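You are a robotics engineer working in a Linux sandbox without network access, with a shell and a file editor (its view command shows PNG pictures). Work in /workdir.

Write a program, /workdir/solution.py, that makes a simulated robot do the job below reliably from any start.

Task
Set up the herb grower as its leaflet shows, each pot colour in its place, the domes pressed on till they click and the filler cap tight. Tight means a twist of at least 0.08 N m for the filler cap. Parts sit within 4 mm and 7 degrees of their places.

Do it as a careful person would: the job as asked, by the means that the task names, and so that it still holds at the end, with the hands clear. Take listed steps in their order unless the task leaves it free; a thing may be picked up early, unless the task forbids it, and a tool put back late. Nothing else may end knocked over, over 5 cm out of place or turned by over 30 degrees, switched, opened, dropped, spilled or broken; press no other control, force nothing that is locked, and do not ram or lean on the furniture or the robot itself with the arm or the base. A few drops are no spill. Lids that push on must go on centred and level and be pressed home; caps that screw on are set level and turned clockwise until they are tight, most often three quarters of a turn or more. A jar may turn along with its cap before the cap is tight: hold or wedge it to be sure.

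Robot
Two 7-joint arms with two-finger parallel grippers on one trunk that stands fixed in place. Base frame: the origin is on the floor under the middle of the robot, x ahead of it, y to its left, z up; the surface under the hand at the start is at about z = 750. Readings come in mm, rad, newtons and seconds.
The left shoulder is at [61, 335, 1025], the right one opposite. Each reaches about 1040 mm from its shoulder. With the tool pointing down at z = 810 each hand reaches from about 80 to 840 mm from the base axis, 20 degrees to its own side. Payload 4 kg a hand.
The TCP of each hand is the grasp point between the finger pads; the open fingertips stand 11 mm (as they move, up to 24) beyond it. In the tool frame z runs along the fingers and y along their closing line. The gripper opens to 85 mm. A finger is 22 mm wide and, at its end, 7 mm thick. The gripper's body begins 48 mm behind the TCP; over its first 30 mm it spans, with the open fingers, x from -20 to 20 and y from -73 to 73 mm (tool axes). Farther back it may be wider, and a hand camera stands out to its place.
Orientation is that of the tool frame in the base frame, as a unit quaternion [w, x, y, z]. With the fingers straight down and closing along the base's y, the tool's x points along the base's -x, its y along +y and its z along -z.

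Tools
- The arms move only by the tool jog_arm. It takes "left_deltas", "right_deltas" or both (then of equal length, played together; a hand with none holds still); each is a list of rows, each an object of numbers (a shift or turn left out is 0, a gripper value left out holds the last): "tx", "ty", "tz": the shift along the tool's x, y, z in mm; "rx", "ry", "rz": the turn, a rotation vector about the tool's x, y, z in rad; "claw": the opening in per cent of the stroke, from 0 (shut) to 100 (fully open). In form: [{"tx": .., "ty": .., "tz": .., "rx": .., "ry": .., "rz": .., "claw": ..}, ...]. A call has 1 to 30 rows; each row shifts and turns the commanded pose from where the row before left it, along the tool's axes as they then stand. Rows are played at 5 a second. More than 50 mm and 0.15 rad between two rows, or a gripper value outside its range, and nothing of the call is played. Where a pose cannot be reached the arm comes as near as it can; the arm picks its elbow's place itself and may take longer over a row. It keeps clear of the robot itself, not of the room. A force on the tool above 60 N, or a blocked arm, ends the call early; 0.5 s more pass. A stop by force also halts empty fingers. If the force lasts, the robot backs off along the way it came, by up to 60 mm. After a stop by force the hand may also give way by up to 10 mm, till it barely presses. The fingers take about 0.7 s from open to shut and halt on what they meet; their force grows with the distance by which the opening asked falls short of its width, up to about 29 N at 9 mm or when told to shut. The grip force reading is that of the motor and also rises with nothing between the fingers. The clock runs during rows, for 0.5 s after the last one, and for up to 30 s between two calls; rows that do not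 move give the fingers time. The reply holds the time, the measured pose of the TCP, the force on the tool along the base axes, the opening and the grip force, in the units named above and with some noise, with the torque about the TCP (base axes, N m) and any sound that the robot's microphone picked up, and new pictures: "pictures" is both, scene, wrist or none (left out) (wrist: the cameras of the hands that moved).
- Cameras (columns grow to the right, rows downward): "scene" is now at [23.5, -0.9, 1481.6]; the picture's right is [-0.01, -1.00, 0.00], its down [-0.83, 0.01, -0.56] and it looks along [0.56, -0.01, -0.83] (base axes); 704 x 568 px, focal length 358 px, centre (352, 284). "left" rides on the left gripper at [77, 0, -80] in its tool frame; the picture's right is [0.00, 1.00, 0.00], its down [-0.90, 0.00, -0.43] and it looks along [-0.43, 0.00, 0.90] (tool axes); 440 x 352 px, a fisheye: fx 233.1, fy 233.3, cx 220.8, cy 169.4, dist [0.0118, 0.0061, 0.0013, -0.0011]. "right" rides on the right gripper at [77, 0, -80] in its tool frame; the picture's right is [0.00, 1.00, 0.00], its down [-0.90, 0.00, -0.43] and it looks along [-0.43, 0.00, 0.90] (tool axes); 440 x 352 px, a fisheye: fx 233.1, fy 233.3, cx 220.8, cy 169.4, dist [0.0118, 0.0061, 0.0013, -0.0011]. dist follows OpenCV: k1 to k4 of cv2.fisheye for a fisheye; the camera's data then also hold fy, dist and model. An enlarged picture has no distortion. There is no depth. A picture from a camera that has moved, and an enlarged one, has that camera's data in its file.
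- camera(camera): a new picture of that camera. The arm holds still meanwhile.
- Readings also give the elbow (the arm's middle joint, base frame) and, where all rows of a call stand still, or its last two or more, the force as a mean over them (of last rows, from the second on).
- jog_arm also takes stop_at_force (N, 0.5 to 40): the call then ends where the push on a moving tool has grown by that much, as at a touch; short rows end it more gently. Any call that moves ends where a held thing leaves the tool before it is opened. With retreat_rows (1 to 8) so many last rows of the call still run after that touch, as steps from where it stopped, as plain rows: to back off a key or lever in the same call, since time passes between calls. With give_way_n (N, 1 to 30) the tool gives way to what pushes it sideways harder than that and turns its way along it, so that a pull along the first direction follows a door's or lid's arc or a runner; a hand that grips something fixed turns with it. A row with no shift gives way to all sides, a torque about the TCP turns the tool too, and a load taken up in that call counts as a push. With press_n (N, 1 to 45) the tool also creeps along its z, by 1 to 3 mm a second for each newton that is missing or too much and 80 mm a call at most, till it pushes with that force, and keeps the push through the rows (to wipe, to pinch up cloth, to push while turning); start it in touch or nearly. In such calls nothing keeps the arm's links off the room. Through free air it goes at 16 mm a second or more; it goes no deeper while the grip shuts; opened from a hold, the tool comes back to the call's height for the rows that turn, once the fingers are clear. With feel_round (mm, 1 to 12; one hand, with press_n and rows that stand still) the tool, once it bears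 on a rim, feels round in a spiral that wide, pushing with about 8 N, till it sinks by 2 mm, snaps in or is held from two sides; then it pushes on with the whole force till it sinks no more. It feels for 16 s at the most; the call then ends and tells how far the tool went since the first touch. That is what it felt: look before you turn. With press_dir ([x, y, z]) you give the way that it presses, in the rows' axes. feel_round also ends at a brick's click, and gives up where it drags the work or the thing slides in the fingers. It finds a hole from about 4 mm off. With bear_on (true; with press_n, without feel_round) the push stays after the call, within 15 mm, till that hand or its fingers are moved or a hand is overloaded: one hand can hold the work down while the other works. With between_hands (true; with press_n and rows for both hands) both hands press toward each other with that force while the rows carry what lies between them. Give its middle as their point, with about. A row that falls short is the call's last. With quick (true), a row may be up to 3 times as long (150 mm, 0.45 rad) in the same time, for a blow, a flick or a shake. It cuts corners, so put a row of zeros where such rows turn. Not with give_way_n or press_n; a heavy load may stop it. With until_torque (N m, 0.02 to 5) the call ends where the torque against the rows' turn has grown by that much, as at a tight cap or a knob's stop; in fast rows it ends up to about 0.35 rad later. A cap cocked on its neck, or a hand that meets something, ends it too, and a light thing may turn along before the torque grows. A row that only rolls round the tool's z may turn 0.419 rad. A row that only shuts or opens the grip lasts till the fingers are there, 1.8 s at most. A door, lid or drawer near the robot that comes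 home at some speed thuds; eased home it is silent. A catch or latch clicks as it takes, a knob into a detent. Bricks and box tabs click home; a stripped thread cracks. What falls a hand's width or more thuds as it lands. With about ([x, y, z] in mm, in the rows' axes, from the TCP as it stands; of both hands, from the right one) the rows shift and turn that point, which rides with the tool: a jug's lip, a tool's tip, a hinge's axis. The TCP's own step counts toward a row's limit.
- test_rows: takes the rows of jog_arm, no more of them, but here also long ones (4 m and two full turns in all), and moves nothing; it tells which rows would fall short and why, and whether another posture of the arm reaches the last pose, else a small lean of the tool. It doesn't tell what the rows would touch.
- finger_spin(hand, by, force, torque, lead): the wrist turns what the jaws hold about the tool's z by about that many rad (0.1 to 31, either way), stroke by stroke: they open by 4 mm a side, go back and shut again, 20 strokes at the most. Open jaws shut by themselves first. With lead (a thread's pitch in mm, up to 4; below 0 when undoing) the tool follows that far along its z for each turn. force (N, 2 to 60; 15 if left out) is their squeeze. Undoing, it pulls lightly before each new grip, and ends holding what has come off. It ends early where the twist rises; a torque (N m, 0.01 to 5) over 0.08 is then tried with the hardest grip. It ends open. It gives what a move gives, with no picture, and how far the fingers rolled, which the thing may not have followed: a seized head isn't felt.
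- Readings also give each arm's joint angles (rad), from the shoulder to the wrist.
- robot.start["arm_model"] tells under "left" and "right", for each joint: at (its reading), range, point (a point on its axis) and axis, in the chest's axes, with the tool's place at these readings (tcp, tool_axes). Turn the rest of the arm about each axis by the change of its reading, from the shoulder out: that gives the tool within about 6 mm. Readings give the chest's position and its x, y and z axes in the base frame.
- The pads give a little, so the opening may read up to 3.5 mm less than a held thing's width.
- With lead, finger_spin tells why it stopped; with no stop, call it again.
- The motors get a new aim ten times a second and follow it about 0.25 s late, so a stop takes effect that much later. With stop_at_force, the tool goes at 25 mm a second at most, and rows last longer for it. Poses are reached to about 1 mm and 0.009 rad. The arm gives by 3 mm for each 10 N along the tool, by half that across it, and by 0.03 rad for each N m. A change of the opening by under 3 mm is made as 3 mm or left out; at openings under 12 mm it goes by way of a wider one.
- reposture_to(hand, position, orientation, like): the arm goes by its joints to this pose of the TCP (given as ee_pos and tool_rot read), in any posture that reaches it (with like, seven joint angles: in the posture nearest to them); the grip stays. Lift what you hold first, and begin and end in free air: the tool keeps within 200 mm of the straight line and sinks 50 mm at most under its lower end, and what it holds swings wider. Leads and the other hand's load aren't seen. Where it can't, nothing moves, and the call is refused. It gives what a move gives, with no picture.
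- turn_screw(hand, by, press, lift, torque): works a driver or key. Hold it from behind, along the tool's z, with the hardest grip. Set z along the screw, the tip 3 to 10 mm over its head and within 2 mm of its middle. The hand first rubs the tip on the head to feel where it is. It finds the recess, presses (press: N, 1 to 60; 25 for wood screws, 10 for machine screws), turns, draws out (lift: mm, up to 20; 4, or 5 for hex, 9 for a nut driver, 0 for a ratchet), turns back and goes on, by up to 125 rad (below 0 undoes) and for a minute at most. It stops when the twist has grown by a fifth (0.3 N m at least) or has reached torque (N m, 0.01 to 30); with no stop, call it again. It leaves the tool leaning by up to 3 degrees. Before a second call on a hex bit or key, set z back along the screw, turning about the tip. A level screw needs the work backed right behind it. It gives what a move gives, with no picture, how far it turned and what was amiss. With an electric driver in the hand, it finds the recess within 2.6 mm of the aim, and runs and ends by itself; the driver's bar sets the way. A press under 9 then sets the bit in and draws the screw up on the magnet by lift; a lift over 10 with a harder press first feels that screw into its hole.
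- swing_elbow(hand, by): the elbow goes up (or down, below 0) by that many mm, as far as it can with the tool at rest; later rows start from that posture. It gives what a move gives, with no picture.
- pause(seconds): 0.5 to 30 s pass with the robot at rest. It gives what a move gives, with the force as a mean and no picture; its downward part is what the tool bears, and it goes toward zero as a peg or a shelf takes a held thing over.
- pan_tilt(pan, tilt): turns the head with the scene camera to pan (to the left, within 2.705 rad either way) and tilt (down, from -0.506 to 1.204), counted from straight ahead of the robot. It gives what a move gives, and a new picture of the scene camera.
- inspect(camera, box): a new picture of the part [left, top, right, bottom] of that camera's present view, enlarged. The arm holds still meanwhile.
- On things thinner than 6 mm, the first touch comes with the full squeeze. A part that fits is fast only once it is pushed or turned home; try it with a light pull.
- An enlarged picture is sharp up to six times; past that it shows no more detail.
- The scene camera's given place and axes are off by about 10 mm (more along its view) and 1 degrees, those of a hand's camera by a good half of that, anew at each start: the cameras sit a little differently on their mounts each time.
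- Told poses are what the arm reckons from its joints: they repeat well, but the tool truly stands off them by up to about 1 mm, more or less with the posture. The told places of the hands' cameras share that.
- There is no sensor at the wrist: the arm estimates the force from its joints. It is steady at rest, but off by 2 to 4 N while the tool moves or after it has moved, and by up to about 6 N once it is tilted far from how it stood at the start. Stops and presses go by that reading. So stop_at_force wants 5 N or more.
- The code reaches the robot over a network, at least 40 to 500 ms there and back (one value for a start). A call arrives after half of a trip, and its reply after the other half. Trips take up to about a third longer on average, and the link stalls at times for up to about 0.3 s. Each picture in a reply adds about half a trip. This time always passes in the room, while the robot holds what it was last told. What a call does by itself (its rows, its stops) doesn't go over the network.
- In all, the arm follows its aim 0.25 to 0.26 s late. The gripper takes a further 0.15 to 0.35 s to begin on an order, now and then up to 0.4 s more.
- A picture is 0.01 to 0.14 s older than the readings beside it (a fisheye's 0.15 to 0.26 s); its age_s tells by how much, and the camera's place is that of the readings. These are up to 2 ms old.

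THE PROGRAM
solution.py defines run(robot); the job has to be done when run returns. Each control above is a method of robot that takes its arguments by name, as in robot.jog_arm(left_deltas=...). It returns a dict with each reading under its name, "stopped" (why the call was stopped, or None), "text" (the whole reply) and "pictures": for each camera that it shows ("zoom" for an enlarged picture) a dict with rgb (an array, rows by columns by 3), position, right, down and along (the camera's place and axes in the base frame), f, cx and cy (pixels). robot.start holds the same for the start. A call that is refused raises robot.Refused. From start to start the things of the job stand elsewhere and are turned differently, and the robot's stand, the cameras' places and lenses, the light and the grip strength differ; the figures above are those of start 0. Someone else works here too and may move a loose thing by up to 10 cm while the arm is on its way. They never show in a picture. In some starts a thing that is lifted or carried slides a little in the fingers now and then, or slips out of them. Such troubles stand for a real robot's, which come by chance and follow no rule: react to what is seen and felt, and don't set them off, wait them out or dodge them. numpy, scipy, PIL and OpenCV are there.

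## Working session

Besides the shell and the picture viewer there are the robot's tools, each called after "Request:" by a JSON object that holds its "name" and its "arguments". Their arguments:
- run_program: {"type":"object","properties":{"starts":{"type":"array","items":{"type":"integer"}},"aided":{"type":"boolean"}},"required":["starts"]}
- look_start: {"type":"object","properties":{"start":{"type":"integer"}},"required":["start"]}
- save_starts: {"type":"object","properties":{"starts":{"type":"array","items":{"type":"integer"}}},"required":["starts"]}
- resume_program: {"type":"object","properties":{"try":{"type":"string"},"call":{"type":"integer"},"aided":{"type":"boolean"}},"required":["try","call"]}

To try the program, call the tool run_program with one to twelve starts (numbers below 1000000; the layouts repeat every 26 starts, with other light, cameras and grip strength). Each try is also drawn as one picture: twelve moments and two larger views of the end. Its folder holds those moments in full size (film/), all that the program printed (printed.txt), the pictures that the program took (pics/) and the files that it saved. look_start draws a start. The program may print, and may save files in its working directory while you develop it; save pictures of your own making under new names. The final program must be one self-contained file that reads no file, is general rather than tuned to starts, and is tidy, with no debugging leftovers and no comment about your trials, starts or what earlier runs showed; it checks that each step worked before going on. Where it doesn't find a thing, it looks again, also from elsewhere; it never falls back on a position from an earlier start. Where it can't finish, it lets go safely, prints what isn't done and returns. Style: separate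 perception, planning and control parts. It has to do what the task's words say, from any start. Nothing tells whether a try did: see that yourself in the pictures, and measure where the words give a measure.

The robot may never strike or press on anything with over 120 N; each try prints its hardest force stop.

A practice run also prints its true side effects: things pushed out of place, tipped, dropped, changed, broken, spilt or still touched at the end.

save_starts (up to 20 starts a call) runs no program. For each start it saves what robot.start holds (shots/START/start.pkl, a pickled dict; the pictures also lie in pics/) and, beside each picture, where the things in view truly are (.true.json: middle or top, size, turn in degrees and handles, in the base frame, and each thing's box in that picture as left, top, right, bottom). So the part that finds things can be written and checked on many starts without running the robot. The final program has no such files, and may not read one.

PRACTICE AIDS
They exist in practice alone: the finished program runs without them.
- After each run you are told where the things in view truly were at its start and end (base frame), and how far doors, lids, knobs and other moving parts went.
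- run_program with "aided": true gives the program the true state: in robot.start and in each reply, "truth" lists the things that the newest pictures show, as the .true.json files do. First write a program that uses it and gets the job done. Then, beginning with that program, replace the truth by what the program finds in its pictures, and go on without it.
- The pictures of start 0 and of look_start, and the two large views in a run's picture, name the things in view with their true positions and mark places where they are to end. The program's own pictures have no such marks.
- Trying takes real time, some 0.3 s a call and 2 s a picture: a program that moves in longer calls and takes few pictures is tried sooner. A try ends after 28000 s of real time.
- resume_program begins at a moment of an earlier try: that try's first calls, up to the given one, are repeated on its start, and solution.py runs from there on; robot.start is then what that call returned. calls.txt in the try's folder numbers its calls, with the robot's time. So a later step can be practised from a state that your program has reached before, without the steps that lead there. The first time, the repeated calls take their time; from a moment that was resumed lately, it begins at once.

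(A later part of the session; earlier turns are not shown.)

```bash
cd /workdir; cat dev/p0*.py dev/p1*.py
```

```text
"""Sets up the herb grower as its leaflet shows.

The parts of this file, in order: geometry, the kit, perception, planning, control, the job.
Lengths are in mm and angles in rad; the base frame has x ahead, y to the left and z up.
"""
import copy
from functools import lru_cache
from itertools import chain

import cv2
import numpy as np
from scipy.spatial import ConvexHull
from scipy.spatial.transform import Rotation

# ======================================================================================
# Geometry
# ======================================================================================

X, Y, Z = np.eye(3)
DEG = np.pi / 180


def turn(vector):
    """The rotation matrix of a rotation vector."""
    return cv2.Rodrigues(np.asarray(vector, float))[0]


def turn_vector(matrix):
    return Rotation.from_matrix(matrix).as_rotvec()


def unit(vector):
    return vector / (np.linalg.norm(vector, axis=-1, keepdims=True) + 1e-12)


def length(vector):
    return float(np.linalg.norm(vector))


def wrap(angle):
    return (angle + np.pi) % (2 * np.pi) - np.pi


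def ramp(value, low, high):
    """0 at `low`, 1 at `high` and beyond; `high` may be the smaller one."""
    return np.clip((value - low) / (high - low), 0, 1)


def bearing(vector):
    return float(np.arctan2(vector[1], vector[0]))


def angle_between(a, b):
    return float(np.arctan2(length(np.cross(a, b)), a @ b))


def turn_onto(a, b):
    """The least rotation that takes direction a to direction b."""
    return turn(unit(np.cross(a, b)) * angle_between(a, b))


class Pose:
    """A rigid transform; `@` chains poses and calling it moves points."""

    def __init__(self, p=(0, 0, 0), R=np.eye(3)):
        self.p = np.array(p, float)
        self.R = np.array(R, float)

    def __matmul__(self, other):
        return Pose(self.R @ other.p + self.p, self.R @ other.R)

    def __call__(self, points):
        return np.asarray(points, float) @ self.R.T + self.p

    def inverse(self):
        return Pose(-self.R.T @ self.p, self.R.T)

    def shifted(self, by):
        return Pose(self.p + by, self.R)

    def moved(self, twist, pivot):
        """Shifted by twist[:3] and turned by twist[3:] about the point `pivot`."""
        R = turn(twist[3:])
        return Pose(R @ (self.p - pivot) + pivot + twist[:3], R @ self.R)


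def flat_pose(x, y, z, yaw=0.0):
    return Pose((x, y, z), turn(Z * yaw))


def box(xs, ys, zs):
    """The corners of a box."""
    return np.array([(x, y, z) for x in xs for y in ys for z in zs], float)


def plate(xs, ys, z):
    return box(xs, ys, (z,))


def lathe(profile, at=(0, 0), sides=48):
    """The vertices of a round convex solid from its (radius, height) pairs."""
    a = np.arange(sides) * 2 * np.pi / sides
    return np.vstack([np.c_[at[0] + r * np.cos(a), at[1] + r * np.sin(a), np.full(sides, float(z))]
                      for r, z in profile])


def faces(solid):
    """The planes (outward normal, offset) that bound a convex solid."""
    return np.unique(ConvexHull(solid).equations.round(5), axis=0)


def skin(solids, spacing):
    """Points all over the surface of some convex solids."""
    points = []
    for solid in solids:
        for corners in solid[ConvexHull(solid).simplices]:
            n = int(np.ceil(1.5 * np.linalg.norm(corners - np.roll(corners, 1, 0), axis=1).max() / spacing))
            points.append(np.array([(i, j, n - i - j) for i in range(n + 1) for j in range(n + 1 - i)]) @ corners / n)
    points = np.vstack(list(solids) + points)
    return points[np.unique(np.round(points / spacing), axis=0, return_index=True)[1]]


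# ======================================================================================
# The kit: the shapes of its parts, and their places as the leaflet shows them
# ======================================================================================

TABLE = 750.0


class Grip:
    """Where a part may be held, in the part's own frame."""

    def __init__(self, point, width, depth, axis=None, firm=True):
        self.point = np.array(point, float)     # midway between the pads
        self.width = width
        self.depth = depth                      # how far below the point the fingers reach
        self.axis = axis                        # the closing line; None for any line across a round part
        self.firm = firm                        # whether the part can be pushed home by it


class Kind:
    """A kind of part. Its frame has z up and the origin under the part as it stands when mounted."""

    def __init__(self, name, colour, solids, count=1, marks=None, holes=(), rings=(), grips=(), spare_grips=(),
                 rests=None, is_round=False, shading=None, alike=(), crown=None):
        self.name, self.colour, self.count = name, colour, count
        self.solids = solids                    # convex pieces that make up its body
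        self.marks = marks or solids            # convex pieces whose outline shows in pictures
        self.holes = holes                      # pairs of the upper and lower edge of each hole
        self.rings = rings                      # circles round it that show from close by
        self.crown = crown                      # the piece that alone has its colour while it stands upright
        self.grips = grips
        self.spare_grips = spare_grips          # for a part that lies where the usual ones don't get at it
        self.is_round = is_round
        self.shading = shading                  # its marks' edges: +1 lighter, -1 darker, 0 either, None by colour
        self.rests = rests or [np.eye(3)]       # the attitudes in which it can lie, the likeliest first
        self.points = np.vstack(solids)
        self.middle = (self.points.min(0) + self.points.max(0)) / 2
        self.size = float(np.ptp(self.points, axis=0).max())
        self.height = float(np.ptp(self.points[:, 2]))
        self.faces = [faces(solid) for solid in solids]
        self.skin = skin(solids, 8)
        if is_round:
            alike = [Z * yaw for yaw in np.arange(15, 360, 15) * DEG]
        self.held = self.seated = self          # the features to know it by in the hand, and in its seat
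        self.symmetries = [Pose()] + [Pose().moved(np.r_[0, 0, 0, vector], self.middle) for vector in alike]

    def patches(self, pose):
        """The convex pieces that show in its colour when it is in this pose, in the base frame."""
        return [pose(piece) for piece in ([self.crown] if self.crown is not None and pose.R[2, 2] > 0.9 else self.marks)]

    def showing(self, marks=(), holes=(), rings=(), shading=0, colour=None):
        """This kind with other features to know it by."""
        kind = copy.copy(self)
        kind.marks, kind.holes, kind.rings, kind.shading = list(marks), holes, rings, shading
        kind.colour = colour or self.colour
        return kind

    def squeezed(self, line, share):
        """This round kind as it looks while a grip along a line leaves it a share of its width."""
        across = np.cross(line, Z)
        squeeze = np.eye(3) + (1 - share) * (0.1 * np.outer(across, across) - np.outer(line, line))
        return self.showing([mark @ squeeze for mark in self.marks], rings=[ring @ squeeze for ring in self.rings],
                            shading=self.shading)


def lying(rise):
    """The attitude of a round part on its side, its top end raised by this angle."""
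    return turn(Y * (np.pi / 2 - rise))


POT_SHOULDER, POT_STEP, POT_TOP, POT_FLOOR = 39.5, 43.8, 51.0, 3.3


def pot_kind(colour, count):
    solids = [lathe([(13, 0), (18, POT_SHOULDER)]), lathe([(22.3, POT_SHOULDER), (22.3, 50), (21.3, POT_TOP)])]
    return Kind(colour + ' pot', colour, solids, count, grips=[Grip((0, 0, 45.5), 44.6, 10.5)],
                spare_grips=[Grip((0, 0, 47), 44.6, 6), Grip((0, 0, 9), 28.3, 7)],
                rests=[np.eye(3), lying(12.7 * DEG), turn(Y * np.pi)], is_round=True)


POTS = {'green': pot_kind('green', 2), 'yellow': pot_kind('yellow', 2), 'purple': pot_kind('purple', 1)}
PLUG = Kind('plug', 'brown', [lathe([(9.8, 0), (12.5, 54)])], 5, grips=[Grip((0, 0, 48), 24.5, 11)],
            spare_grips=[Grip((0, 0, 30), 22.9, 9), Grip((0, 0, 11), 21, 9)],
            rests=[np.eye(3), lying(2.9 * DEG)], is_round=True)
DOME_CROWN = [(19, 31), (17, 34), (11, 36.3), (0, 37)]
DOME = Kind('dome', 'clear', [lathe([(18.6, 0), (19, 1)] + DOME_CROWN)], 5, crown=lathe(DOME_CROWN),
            rings=[lathe([(19, z)]) for z in (9.4, 11.3, 30.3)],
            grips=[Grip((0, 0, 19), 38, 8.5)], rests=[np.eye(3), lying(0)], is_round=True)
CAP = Kind('filler cap', 'orange', [lathe([(15, 0), (15, 14)])], grips=[Grip((0, 0, 8), 30, 4.5)], is_round=True)
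CAP_PITCH, CAP_TORQUE = 2.8, 0.16
FLOAT_COLLAR = 50.0
FLOAT_HEAD = [lathe([(10.5, FLOAT_COLLAR), (10.5, 53.3)]), lathe([(7.5, 53.3), (7.5, 78), (5.5, 80)])]
FLOAT = Kind('level float', 'red', [lathe([(6, 0), (6, FLOAT_COLLAR)])] + FLOAT_HEAD, marks=FLOAT_HEAD,
             grips=[Grip((0, 0, 67), 15, 11)], spare_grips=[Grip((0, 0, 28), 12, 5)],
             rests=[np.eye(3), lying(5 * DEG)], is_round=True)
POLE_LENGTH = 190.0
POLE = Kind('lamp pole', 'grey', [box((-6, 6), (-10, 10), (0, POLE_LENGTH))], shading=+1, rests=[lying(0)],
            marks=[box((-6,), (-10, 10), (0, POLE_LENGTH))], alike=np.eye(3) * np.pi,
            grips=[Grip((0, 0, 150), 20, 5, Y), Grip((0, 0, 40), 20, 5, Y),
                   Grip((0, 0, 95), 20, 5, Y, firm=False)])
LAMP_SOCKET = 30.0
LAMP_BLOCKS = [((-111.5, -56.8), (-84.7, 84.7), (0, 8)), ((-99.5, -10.3), (-8.8, 8.8), (8, 25)),
               ((-10.3, 10.3), (-14.2, 14.2), (2, 31.8))]
LAMP = Kind('lamp', 'grey', [box(*block) for block in LAMP_BLOCKS], shading=+1,
            marks=[plate(xs, ys, zs[1]) for xs, ys, zs in LAMP_BLOCKS],
            grips=[Grip((0, 0, 20), 28.4, 13, Y), Grip((-66, 0, 18), 17.6, 8.5, Y, firm=False),
                   Grip((-84, 30, 4), 54.7, 3, X, firm=False), Grip((-84, -30, 4), 54.7, 3, X, firm=False)])

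# The deck's frame is the tank's but for its height: x runs to the back, where the socket is, and y to the left.
DECK_LIP, DECK_TOP, NECK_TOP = 8.0, 12.5, 25.5
POT_PLACES = [('green', (34.5, 75)), ('purple', (34.5, 0)), ('yellow', (34.5, -75)),
              ('yellow', (-32, 40)), ('green', (-32, -40))]
FLOAT_PLACE, CAP_PLACE = (-44, 96), (-44, -95.5)
DECK_HOLES = [(18.3, place) for _, place in POT_PLACES] + [(6.8, FLOAT_PLACE)]
DECK_PLATE = box((-75, 75), (-120, 120), (DECK_LIP, DECK_TOP))
DECK = Kind('pot deck', 'dark', [DECK_PLATE, box((-71, 71), (-116, 116), (0, DECK_LIP)),
                                 box((-35, -5), (-5, 5), (DECK_TOP, 31)),
                                 lathe([(11, DECK_TOP), (11, NECK_TOP)], CAP_PLACE)], shading=-1,
            marks=[DECK_PLATE], grips=[Grip((-20, 0, 23), 10, 8.5, Y)],
            holes=[(lathe([(r, DECK_TOP)], at), lathe([(r, DECK_LIP)], at)) for r, at in DECK_HOLES])
TANK_RIM, SOCKET_X, SOCKET_FLOOR = 69.5, 84.7, 29.7
TANK = Kind('tank', 'grey', [box((-75, 75), (-120, 120), (0, TANK_RIM)), box((75, 94), (-13.6, 13.6), (0, TANK_RIM))],
            marks=[plate((-75, 75), (-120, 120), TANK_RIM), plate((75.4, 94), (-13.6, 13.6), TANK_RIM)], shading=+1,
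            holes=[(plate((-71.5, 71.5), (-116.5, 116.5), TANK_RIM),) * 2,
                   (plate((SOCKET_X - 6.4, SOCKET_X + 6.4), (-10.3, 10.3), TANK_RIM),) * 2])
RACK_PLATE = 5.0
RACK = Kind('rack', 'dark', [box((-21.5, 21.5), (-142, 142), (0, RACK_PLATE))] +
            [lathe([(14, RACK_PLATE), (14, 18)], (0, y), 12) for y in (122, 72, 22, -28, -78)] +
            [lathe([(10, RACK_PLATE), (10, 25)], (0, -126), 12)],
            marks=[box((-21.5, 21.5), (-142, 142), (0, RACK_PLATE))], shading=-1)

DECK.seated = DECK.showing([box((-75.2, 75.2), (-120.2, 120.2), (DECK_LIP, DECK_TOP))], shading=-1)
DECK.held = DECK.showing(DECK.seated.marks, DECK.holes, shading=-1)
PLUG.seated = PLUG.showing([lathe([(12.5, 54)])], shading=None, colour='peat')
FLOAT.held = FLOAT.seated = FLOAT.showing(FLOAT.solids)
POLE.held = POLE.seated = POLE.showing(POLE.solids + [plate((-6, 6), (-10, 10), POLE_LENGTH)])
LAMP.held = LAMP.seated = LAMP.showing(LAMP.marks)

KINDS = [RACK, DECK, LAMP, POLE, *POTS.values(), PLUG, CAP, FLOAT, DOME]


class Thing:
    """One part, where it is believed to be."""

    def __init__(self, kind, pose, score=1.0):
        self.kind, self.pose, self.score = kind, pose, score

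    @property
    def middle(self):
        return self.pose(self.kind.middle)

    @property
    def upright(self):
        return self.pose.R[2, 2] > 0.95

    @property
    def bottom(self):
        return self.pose(self.kind.points)[:, 2].min()

    @property
    def top(self):
        return self.pose(self.kind.points)[:, 2].max()

    def solids(self):
        return [self.pose(solid) for solid in self.kind.solids]

    def depth_of(self, points):
        """How deep each point lies inside this part; below zero outside it."""
        local = self.pose.inverse()(points)
        return np.max([-(local @ planes[:, :3].T + planes[:, 3]).max(-1) for planes in self.kind.faces], axis=0)

    def hides(self, eye, points):
        """Which points lie behind this part as seen from `eye`."""
        hidden = np.zeros(len(points), bool)
        inverse = self.pose.inverse()
        eye, rays = inverse(eye), (points - eye) @ self.pose.R
        for planes in self.kind.faces:
            outside, rate = planes[:, :3] @ eye + planes[:, 3] - 0.3, rays @ planes[:, :3].T
            crossing = -outside / np.where(rate == 0, 1e-9, rate)
            enters, leaves = np.where(rate < 0, crossing, 0).max(1), np.where(rate >= 0, crossing, 0.995).min(1)
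            hidden |= enters < leaves
        return hidden


def solids_of(things):
    return [solid for thing in things for solid in thing.solids()]


def resting(kind, attitude, yaw, xy, floor):
    """The pose of a part that rests on a level floor with its middle over xy."""
    R = turn(Z * yaw) @ attitude
    middle = R @ kind.middle
    return Pose((xy[0] - middle[0], xy[1] - middle[1], floor - (kind.points @ R[2]).min()), R)


class Seat:
    """Where a part is to go: its pose on the part in another seat, and how it goes in."""

    def __init__(self, kind, base, offset, mouth=None, entry=0.0, drop=0.0, push=0.0, thread=0.0):
        self.kind, self.base, self.offset = kind, base, offset
        self.mouth = mouth                      # the features of the carrier to aim by
        self.entry = entry                      # how far above its seat the part can first touch something
        self.drop = drop                        # from how far above its seat it may be left to slide home
        self.push = push                        # the force that it is pressed home with
        self.thread = thread                    # how much of the way it has to be screwed
        self.part = None                        # the part in it, once that is mounted

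    @property
    def carrier(self):
        return self.base and self.base.part

    @property
    def pose(self):
        return self.carrier.pose @ self.offset if self.base else self.offset


def leaflet():
    """The seats of the grower in the order of the leaflet's steps; the first is the tank's."""
    *pot_holes, float_hole = (DECK.showing(holes=[hole]) for hole in DECK.holes)
    bore = lathe([(8.4, NECK_TOP)], CAP_PLACE)
    neck = DECK.showing([lathe([(10.9, NECK_TOP)], CAP_PLACE)], [(bore, bore)])
    socket = TANK.showing(TANK.marks[1:], TANK.holes[1:])

    tank = Seat(TANK, None, Pose())
    deck = Seat(DECK, tank, Pose((0, 0, TANK_RIM - DECK_LIP)), TANK, DECK_LIP)
    pots = [Seat(POTS[colour], deck, Pose((*place, DECK_TOP - POT_SHOULDER)), hole, POT_SHOULDER, drop=14)
            for (colour, place), hole in zip(POT_PLACES, pot_holes)]
    rims = [pot.kind.showing(pot.kind.marks[1:], shading=None) for pot in pots]
    plugs = [Seat(PLUG, pot, Pose((0, 0, POT_FLOOR)), rim, POT_TOP - POT_FLOOR, drop=22) for pot, rim in zip(pots, rims)]
    domes = [Seat(DOME, pot, Pose((0, 0, POT_STEP)), rim, 16, push=28) for pot, rim in zip(pots, rims)]
    cap = Seat(CAP, deck, Pose((*CAP_PLACE, NECK_TOP - 11)), neck, 11, push=10, thread=5.5)
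    level = Seat(FLOAT, deck, Pose((*FLOAT_PLACE, DECK_TOP - FLOAT_COLLAR)), float_hole, FLOAT_COLLAR, drop=14)
    pole = Seat(POLE, tank, Pose((SOCKET_X, 0, SOCKET_FLOOR)), socket, TANK_RIM - SOCKET_FLOOR, push=12)
    lamp = Seat(LAMP, pole, Pose((0, 0, POLE_LENGTH - LAMP_SOCKET)), None, LAMP_SOCKET - 2, push=10)
    return [tank, deck, *pots, *plugs, *domes, cap, level, pole, lamp]


# ---- The hand, in the tool frame -------------------------------------------------------

STROKE = 85.0
CAMERA = Pose((77, 0, -80), np.array([[0, -0.9032, -0.4293], [1, 0, 0], [0, -0.4293, 0.9032]]))
HAND_BODY = [lathe([(36, -76), (46, -135), (47, -310)], sides=16), box((-64, -35), (-22, 22), (-128, -68)),
             box((35, 104), (-17, 17), (-114, -72)), box((35, 84), (-50, 50), (-168, -122))]


def tip_reach(gap):
    """How far the fingertips stand beyond the TCP at this opening; they swing on links."""
    return float(np.sqrt(57.15 ** 2 - (gap / 2 - 5.2) ** 2) - 32.8)


def finger_solids(gap, tip=None):
    half, tip = gap / 2, tip_reach(gap) if tip is None else tip
    finger = np.vstack([plate((-11, 11), (half, half + 7), tip), plate((-11, 11), (half, half + 13), tip - 36)])
    link = np.vstack([plate((-14, 14), (half, half + 16), tip - 36), plate((-20, 20), (half - 4, half + 31), tip - 50),
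                      plate((-20, 20), (0, max(half + 31, 50)), -78)])
    return [finger, finger * (1, -1, 1), link, link * (1, -1, 1), box((-20, 20), (-38, 38), (-78, -48))]


@lru_cache(maxsize=None)
def hand_skin(gap, width):
    """Points on the hand, its body padded, its fingers this far apart and as far out as when they hold that width."""
    solids = finger_solids(gap, tip_reach(width))
    body = [solid + 7 * np.sign(solid - solid.mean(0)) for solid in HAND_BODY]
    return np.vstack([skin(solids[:2], 4), skin(solids[2:], 9), skin(body, 14)])
```

```bash
cd /workdir; sed -n 1,400p dev/p2_perception.py
```

```text
# ======================================================================================
# Perception
# ======================================================================================

def disc(radius):
    size = 2 * max(1, int(round(radius))) + 1
    return cv2.getStructuringElement(cv2.MORPH_ELLIPSE, (size, size))


def log_colour(rgb):
    """Brightness, red over green and blue over green, as logarithms."""
    value = np.log(cv2.GaussianBlur(rgb.astype(np.float32), (0, 0), 0.8) + 6)
    return np.stack([value.mean(-1), value[..., 0] - value[..., 1], value[..., 2] - value[..., 1]], -1)


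def wood_colour(rgb):
    """The log colour of the table top in a wide picture: the reference for that camera's colours."""
    colour = log_colour(rgb).reshape(-1, 3)
    light, red, blue = colour.T
    return np.median(colour[(light > 4.2) & (abs(red - 0.07) < 0.15) & (blue > -0.6) & (blue < -0.13)], axis=0)


def fill(mask, pixels, value=1):
    """Paints the convex hull of some pixels."""
    hull = cv2.convexHull(np.round(np.clip(pixels, -1e4, 1e4) * 16).astype(np.int32))
    cv2.fillConvexPoly(mask, hull, value, cv2.LINE_8, 4)


def sample(image, pixels):
    pixels = pixels.astype(np.float32)
    return cv2.remap(image, pixels[..., 0], pixels[..., 1], cv2.INTER_LINEAR, borderMode=cv2.BORDER_REPLICATE)


class Camera:
    """What has been learnt about one camera: its colour cast and how it sits off its told place."""

    def __init__(self, name, rgb):
        self.name = name
        self.wood = wood_colour(rgb)
        self.mount = np.zeros(6)


class View:
    """A picture without distortion, with the place that it was taken from."""

    def __init__(self, picture, camera, fingers):
        u, _, v = np.linalg.svd(np.array([picture['right'], picture['down'], picture['along']]).T)
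        self.told = Pose(picture['position'], u @ v)
        self.camera = camera
        self.f = picture['f']
        self.centre = np.array([picture['cx'], picture['cy']]) - 0.5
        self.rgb = cv2.GaussianBlur(picture['rgb'].astype(np.float32), (0, 0), 0.6)
        self.colour = log_colour(picture['rgb']) - camera.wood
        self.shape = self.rgb.shape[:2]
        self.grain = float(np.median(np.linalg.norm(np.gradient(self.rgb, axis=1), axis=-1)))
        self.fingers = fingers                  # solids of the hand that stand in the view
        self._likeness = {}

    @property
    def blind(self):
        return self.cover(self.fingers, self.f / 90)

    def eye(self, mount=None):
        mount = self.camera.mount if mount is None else mount
        return self.told @ Pose(mount[:3], turn(mount[3:]))

    def project(self, points, mount=None):
        local = self.eye(mount).inverse()(points)
        return local[..., :2] / np.maximum(local[..., 2:], 5) * self.f + self.centre

    def unproject(self, pixel, z):
        eye = self.eye()
        ray = eye.R @ np.r_[(np.asarray(pixel) - self.centre) / self.f, 1]
        return eye.p + ray * (z - eye.p[2]) / min(ray[2], -1e-3)

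    def scale(self, point):
        """Pixels per mm at a point."""
        return self.f / max(20.0, self.eye().inverse()(point)[2])

    @property
    def table_scale(self):
        return self.scale(self.unproject(np.array(self.shape[::-1]) / 2, TABLE + 25))

    def holds(self, pixels, margin=0):
        return np.all((pixels >= margin) & (pixels <= np.array(self.shape[::-1]) - 1 - margin), axis=-1)

    def cover(self, solids, grow=0):
        """The mask of the pixels that some solids cover."""
        mask = np.zeros(self.shape, np.uint8)
        for solid in solids:
            fill(mask, self.project(solid))
        return (cv2.dilate(mask, disc(grow)) if grow else mask) > 0

    def shows(self, points, covers=()):
        """Which points are in the picture, behind neither the fingers nor any of some things."""
        eye, pixels = self.eye(), self.project(points)
        shown = self.holds(pixels, 4) & (eye.inverse()(points)[:, 2] > 20)
        shown[shown] = ~self.blind[tuple(np.round(pixels[shown]).astype(int).T[::-1])]
        for cover in covers:
            rays = unit(points[shown] - eye.p)
            if np.any(np.linalg.norm(np.cross(rays, cover.middle - eye.p), axis=1) < 0.8 * cover.kind.size):
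                shown[shown] = ~cover.hides(eye.p, points[shown])
        return shown

    def likeness(self, colour):
        """For each pixel, from 0 to 1, how much it looks like this colour."""
        if colour not in self._likeness:
            self._likeness[colour] = self._compute_likeness(colour).astype(np.float32)
        return self._likeness[colour]

    def _compute_likeness(self, colour):
        light, red, blue = np.moveaxis(self.colour, -1, 0)
        plain = ramp(red, 0.1, 0.05) * ramp(red, -0.3, -0.2) * ramp(blue, 0.55, 0.42)
        if colour == 'green':
            return ramp(red, -0.18, -0.32) * ramp(blue, 0.35, 0.2)
        if colour == 'yellow':
            return ramp(blue, -0.2, -0.4) * ramp(red, -0.15, -0.05) * ramp(red, 0.42, 0.3)
        if colour == 'purple':
            return ramp(blue, 0.45, 0.65) * ramp(red, 0.02, 0.14)
        if colour == 'orange':
            in_glare = ramp(light, -0.45, -0.3) * ramp(red, 0.22, 0.32) * ramp(blue, -0.4, -0.3) * ramp(blue, 0.05, -0.05)
            return np.maximum(in_glare, ramp(red, 0.28, 0.42) * ramp(blue + 0.4 * red, 0.02, -0.1))
        if colour == 'red':
            return ramp(red, 0.35, 0.6) * ramp(blue + 0.4 * red, -0.05, 0.1) * ramp(blue, 0.55, 0.4)
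        if colour == 'peat':
            return (ramp(red, 0.04, 0.09) * ramp(red, 0.45, 0.33) * ramp(light, -0.05, -0.25)
                    * ramp(blue, -0.42, -0.28) * ramp(blue, 0.3, 0.18))
        if colour == 'brown':
            peat = self.likeness('peat')
            sprout = np.maximum(ramp(red + blue, -0.08, -0.16), ramp(light, -0.6, -0.75) * ramp(blue, 0.1, 0.05))
            near_peat = cv2.dilate(cv2.erode(peat, disc(1)), disc(7 * self.table_scale))
            return np.maximum(peat, sprout * ramp(red, 0.14, 0.1) * near_peat)
        if colour == 'dark':
            return plain * ramp(blue, 0.08, 0.16) * ramp(light, -0.25, -0.45)
        if colour == 'grey':
            return plain * ramp(blue, 0.11, 0.18) * ramp(light, -0.5, -0.3)
        if colour == 'wood':
            return (ramp(red, -0.13, -0.08) * ramp(red, 0.4, 0.3) * ramp(light + ramp(red, 0.1, 0.2), -0.75, -0.6)
                    * ramp(blue, -0.3, -0.2) * ramp(blue - 0.1 * ramp(light, -0.1, 0.1) - 0.3 * np.maximum(red, 0), 0.08, 0.05))
        return plain * ramp(light, -0.7, -0.45) * ramp(self._narrow(blue), 0.04, 0.12)

    def _narrow(self, channel):
        """What stands out of a channel over no more than a dome's width: not glare, nor large grey things."""
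        radius = 26 * self.table_scale
        step = max(1, int(radius / 8))
        small = cv2.resize(np.maximum(channel, -0.02), None, fx=1 / step, fy=1 / step, interpolation=cv2.INTER_AREA)
        broad = cv2.morphologyEx(small, cv2.MORPH_OPEN, disc(radius / step))
        return channel - cv2.resize(broad, self.shape[::-1])


# ---- Fitting a shape to the edges in pictures ----------------------------------------------

def contour(view, pose, solid, spacing=4.0):
    """Points of a convex solid along its outline in a view, with the outward directions in the picture."""
    pixels = view.project(pose(solid))
    order = cv2.convexHull(pixels.astype(np.float32), returnPoints=False)[:, 0]
    start, end = order, np.roll(order, -1)
    sides = pixels[end] - pixels[start]
    lengths = np.linalg.norm(sides, axis=1) + 1e-9
    ends = np.cumsum(lengths)
    along = np.linspace(0, ends[-1], int(np.clip(ends[-1] / spacing, 16, 240)), endpoint=False)
    side = np.searchsorted(ends, along, 'right')
    share = 1 - (ends[side] - along) / lengths[side]
    points = solid[start[side]] + share[:, None] * (solid[end[side]] - solid[start[side]])
    normals = unit(sides[side][:, ::-1] * (1, -1))
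    normals *= np.sign(np.sum(normals * (view.project(pose(points)) - pixels[order].mean(0)), axis=1))[:, None]
    return points, normals


def depth_inside(pixels, corners):
    """How many pixels deep some pixels lie inside the convex hull of the corners."""
    hull = cv2.convexHull(corners.astype(np.float32))
    return np.array([cv2.pointPolygonTest(hull, (float(u), float(v)), True) for u, v in pixels])


def outline(view, kind, pose):
    """The points of a part that make edges from a view's standpoint, with their outward directions."""
    found = []
    for index, mark in enumerate(kind.marks):
        points, normals = contour(view, pose, mark)
        pixels = view.project(pose(points))
        flat = np.ptp(mark[:, 2]) == 0
        covers = kind.solids[index + 1:len(kind.marks)] if flat else kind.marks[:index] + kind.marks[index + 1:]
        keep = np.ones(len(points), bool)
        for cover in covers:
            keep &= depth_inside(pixels, view.project(pose(cover))) < -1
        found.append((points[keep], normals[keep]))
    for upper, lower in kind.holes:
        for edge, other in [(upper, lower)] if upper is lower else [(upper, lower), (lower, upper)]:
            points, normals = contour(view, pose, edge)
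            keep = depth_inside(view.project(pose(points)), view.project(pose(other))) > -0.05
            found.append((points[keep], -normals[keep]))
    for ring in kind.rings if view.scale(pose.p) > 3 else ():
        points, normals = contour(view, pose, ring)
        keep = np.sum(points[:, :2] * (pose.inverse()(view.eye().p) - points)[:, :2], axis=1) > 0
        found.append((points[keep], normals[keep]))
    return [np.vstack(column) for column in zip(*found)]


def share_shown(view, thing, covers=()):
    """The share of a part's outline that is in sight in a view."""
    if view.eye().inverse()(thing.middle)[2] < 30 or not view.holds(view.project(thing.middle), -300):
        return 0.0
    return view.shows(thing.pose(outline(view, thing.kind, thing.pose)[0]), covers).mean()


class Edges:
    """The edges found in one view near where a part's outline is expected."""

    def __init__(self, view, kind, pose, covers, reach):
        self.view = view
        points, normals = outline(view, kind, pose)
        shown = view.shows(pose(points), covers)
        points, normals = points[shown], normals[shown]
        self.expected = len(points)
        if not self.expected:
            self.points, self.normals, self.pixels = points, normals, normals
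            return
        pixels = view.project(pose(points))
        span = int(np.ceil(2 * reach))
        steps = np.arange(-span - 5, span + 6) / 2
        lines = pixels[:, None] + normals[:, None] * steps[None, :, None]
        along = normals[:, None, ::-1] * (1.5, -1.5)
        slope = np.gradient(sum(sample(view.rgb, lines + along * side) for side in (-1, 0, 1)) / 3, 0.5, axis=1)
        strength, weight, least = np.linalg.norm(slope, axis=-1) / np.sqrt(3), 1, max(1.8, view.grain)
        if kind.shading:
            strength = np.maximum(0, -kind.shading * slope[..., 2 if kind.shading > 0 else 1])
        elif kind.shading == 0 or kind.rings and view.scale(pose.p) > 3:
            least = max(0.9, view.grain)
        else:
            like = sample(view.likeness(kind.colour), lines)
            weight = (0.1 + np.roll(like, 4, axis=1)) * (1 - 0.8 * np.roll(like, -4, axis=1))
        peak = (strength >= np.roll(strength, 1, axis=1)) & (strength >= np.roll(strength, -1, axis=1))
        merit = (np.sqrt(strength) * weight * peak * np.exp(-0.5 * (steps / reach) ** 2))[:, 5:-5]
        rows, best = np.arange(len(points)), merit.argmax(1) + 5
        before, at, after = (strength[rows, best + shift] for shift in (-1, 0, 1))
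        offset = steps[best] + 0.25 * (before - after) / np.minimum(before - 2 * at + after, -1e-6)
        keep = (merit.max(1) > 0) & (at > least)
        self.points, self.normals = points[keep], normals[keep]
        self.pixels = (pixels + normals * offset[:, None])[keep]

    def misses(self, pose, mount=None):
        """How far, in pixels, the outline at this pose lies off the found edges."""
        return np.sum((self.view.project(pose(self.points), mount) - self.pixels) * self.normals, axis=1)


def robust_solve(misses, start, sigma, tolerance):
    """The parameters that best remove the misses, disregarding outliers, held near zero by their sigmas."""
    x = start.copy()
    for _ in range(4):
        now = misses(x)
        slopes = np.array([(misses(x + step) - now) / 0.01 for step in np.diag(sigma * 0.01)]).T
        weighted = slopes.T * (0.5 / (1 + (now / tolerance) ** 2) ** 2)
        x -= sigma * np.linalg.solve(weighted @ slopes + np.eye(len(x)), weighted @ now + x / sigma)
    return x


def agreement(edges, poses):
    """The share of the expected outline that has an edge right on it, with the part at its pose for each view."""
    hits = sum(np.sum(abs(e.misses(pose)) < max(1.0, 0.35 * e.view.scale(pose.p))) for e, pose in zip(edges, poses))
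    return hits / max(20, sum(e.expected for e in edges))


def fit(views, thing, sigma, reach=5.0, axes=np.eye(3), pivot=None, covers=()):
    """The pose at which a part's outline lies on the edges in some views, and how well it does.

    `sigma` tells how far the part may be off along and about the axes; `covers` are things that may hide it.
    Several close views may each see it up to a millimetre off, since the arm's place is known no better.
    """
    slack = len(views) > 1 and min(view.scale(thing.middle) for view in views) > 1.2
    sigma = np.r_[np.maximum(sigma, 1e-5), np.full(3 * len(views) * slack, 0.3)]
    pivot = thing.middle if pivot is None else pivot

    def posed(x):
        return thing.pose.moved(np.r_[axes @ x[:3], axes @ x[3:6]], pivot)

    def as_seen(x):
        pose = posed(x)
        return [pose.shifted(np.tanh(shift)) for shift in x[6:].reshape(-1, 3)] if slack else [pose] * len(views)

    def misses(x):
        return np.concatenate([e.misses(pose) for e, pose in zip(edges, as_seen(x))])

    x = np.zeros(len(sigma))
    for share in (1, 0.6, 0.3, 0.15, 0.1):
        reaches = [max(2.0, share * reach * view.scale(thing.middle)) for view in views]
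        edges = [Edges(view, thing.kind, pose, covers, r) for view, pose, r in zip(views, as_seen(x), reaches)]
        x = robust_solve(misses, x, sigma, max(reaches) / 2.5)
    return posed(x), agreement(edges, as_seen(x))


class Scanner:
    """Scores poses of a part by how much of its outline they put within about `step` mm of edges in a view."""

    def __init__(self, view, thing, step, covers=()):
        self.view = view
        self.blur = max(1.0, 0.5 * step * view.scale(thing.middle))
        image = np.log(cv2.GaussianBlur(view.rgb, (0, 0), self.blur) + 20)
        across, down = (cv2.Sobel(image, cv2.CV_32F, *order, ksize=1) * self.blur for order in ((1, 0), (0, 1)))
        self.tensor = np.dstack([(across * across).sum(-1), 2 * (across * down).sum(-1), (down * down).sum(-1)])
        self.unknown = (view.blind | view.cover(solids_of(covers), 3)).astype(np.float32)

    def scores(self, thing, twists, pivot, samples=200):
        """The score of the part as each of some twists about a pivot moves it."""
        points, normals = outline(self.view, thing.kind, thing.pose)
        points, normals = (rows[::len(points) // samples + 1] for rows in (thing.pose(points), normals))
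        weights = np.c_[normals[:, 0] ** 2, normals.prod(1), normals[:, 1] ** 2]
        like, aside = self.view.likeness(thing.kind.colour), 2.5 * self.blur * normals
        scores = []
        for batch in np.array_split(twists, len(twists) // 2000 + 1):
            turns = Rotation.from_rotvec(batch[:, 3:]).as_matrix()
            pixels = self.view.project((points - pivot) @ turns.transpose(0, 2, 1) + pivot + batch[:, None, :3])
            tensors = sample(self.tensor, pixels)
            score = (np.sum(tensors * weights, axis=-1) / (tensors[..., 0] + tensors[..., 2] + 0.03 ** 2)) ** 2
            if thing.kind.shading != 0 and not thing.kind.rings:
                score += 0.5 * (sample(like, pixels - aside) - sample(like, pixels + aside))
            scores.append(np.where(self.view.holds(pixels) & (sample(self.unknown, pixels) < 0.5), score, 0.3).mean(1))
        return np.concatenate(scores)


def seek(view, thing, reach, step, yaws=(0.0,), covers=()):
    """Like `fit`, for a part that may have slid this far on its support and turned by one of some yaws.

    The quality allows for the camera's being a little nearer or farther than it is taken to be.
    """
    shifts = np.arange(-reach, reach + step / 2, step)
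    places = box(shifts, shifts, yaws)
    twists = np.c_[places[:, :2], np.zeros((len(places), 3)), places[:, 2]]
    scores = Scanner(view, thing, step, covers).scores(thing, twists, thing.middle)
    scores -= 0.03 * np.linalg.norm(places[:, :2], axis=1) / reach
    near = Thing(thing.kind, thing.pose.moved(twists[scores.argmax()], thing.middle))
    pose, _ = fit([view], near, (2 * step, 2 * step, 0, 0, 0, 0.03 * (len(yaws) > 1)), 2 * step, covers=covers)
    return pose, fit([view], Thing(thing.kind, pose), (1.5, 1.5, 1.5, 0, 0, 0), 2 * step, covers=covers)[1]


def fit_held(view, load, grip, axes, gap, slid=False):
    """The pose of a part between the fingers, and how well it fits.

    The axes are those at the time of the grasp: level across the fingers, along their closing line, and up.
    A part can be off along the first; one that has slid also along the last and about the second.
    """
    pivot, kind = load.pose(grip.point), load.kind.held
    if kind.is_round:
        kind = kind.squeezed(load.pose.R.T @ axes[:, 1], min(1, (gap + 0.8) / grip.width))
    thing = Thing(kind, load.pose)
    lever = np.linalg.norm(kind.points - grip.point, axis=1).max()
    for step, counts in ((1.2, (7, 8, 10)), (0.5, (4, 4, 4))) if slid else ((0.5, (8, 0, 0)),):
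        steps = box(*(np.arange(-count, count + 1) * step for count in counts))
        twists = np.c_[steps[:, :2] @ axes[:, [0, 2]].T, np.outer(steps[:, 2] / lever, axes[:, 1])]
        scores = Scanner(view, thing, step).scores(thing, twists, pivot) - 0.006 * np.linalg.norm(steps, axis=1)
        thing.pose = thing.pose.moved(twists[scores.argmax()], pivot)
    sigma = (1, 0.3, 1, 0.005, 0.02, 0.005) if slid else (1, 0.3, 0.08, 0.003, 0.003, 0.005)
    return fit([view], thing, sigma, 1.0, axes, pivot)


def fit_resting(views, thing, reach=5.0, covers=(), height=0.0):
    """Fits a part that can only slide and turn on its support."""
    spins = 0 if thing.kind.is_round and abs(thing.pose.R[2, 2]) > 0.9 else 0.1
    return fit(views, thing, (reach, reach, height, 0, 0, spins), reach, covers=covers)


def fit_free(views, thing, covers=()):
    """The likeliest poses of a round part that may stand, lie or lean in any way, by views from several sides."""
    kind, beside = thing.kind, [cover for cover in covers if cover.top > thing.middle[2]]
    scanners = {step: [Scanner(view, thing, step, beside) for view in views] for step in (4, 2)}

    def placed(pose, vector, step, count):
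        """The best score and pose of the part once it is turned by a vector of its own frame and shifted about."""
        guess = Thing(kind, pose @ Pose().moved(np.r_[0, 0, 0, vector], kind.middle))
        shifts = box(*[np.arange(-count, count + 1) * step] * 3)
        scores = sum(scanner.scores(guess, np.c_[shifts, 0 * shifts], guess.middle, 50) for scanner in scanners[step])
        return scores.max(), guess.pose.shifted(shifts[scores.argmax()])

    tilts = [tilt * turn(Z * yaw) @ Y for tilt in np.arange(0, 181, 22.5) * DEG
             for yaw in np.linspace(0, 2 * np.pi, max(1, round(16 * np.sin(tilt))), endpoint=False)]
    coarse = sorted((placed(Pose(thing.middle - kind.middle), tilt, 4, 4) for tilt in tilts), key=lambda way: -way[0])
    poses = []
    for pose in [placed(pose, flip, 4, 1)[1] for _, pose in coarse[:5] for flip in (0 * Y, np.pi * Y)]:
        _, pose = max((placed(pose, tilt, 2, 3) for tilt in plate(*[(-0.17, 0, 0.17)] * 2, 0)), key=lambda way: way[0])
        for reach in (4.0, 3.0):
            pose, _ = fit(views, Thing(kind, pose), (3, 3, 3, 0.15, 0.15, 0.15), reach, covers=covers)
        poses.append(pose)
    return poses


# ---- Finding parts by colour and silhouette ------------------------------------------------

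class Finder:
    """Matches the silhouettes of one kind of part to the patches of its colour in one view."""

    def __init__(self, view, kind, floor, covers):
        self.view, self.kind, self.floor = view, kind, floor
        scale = view.table_scale
        self.shrink = min(1.0, (100 if kind.size > 100 else 36) / (kind.size * scale))
        self.scale = scale * self.shrink
        self.border = int(kind.size * self.scale) + 8
        like = view.likeness(kind.colour)
        if kind.size < 100:
```

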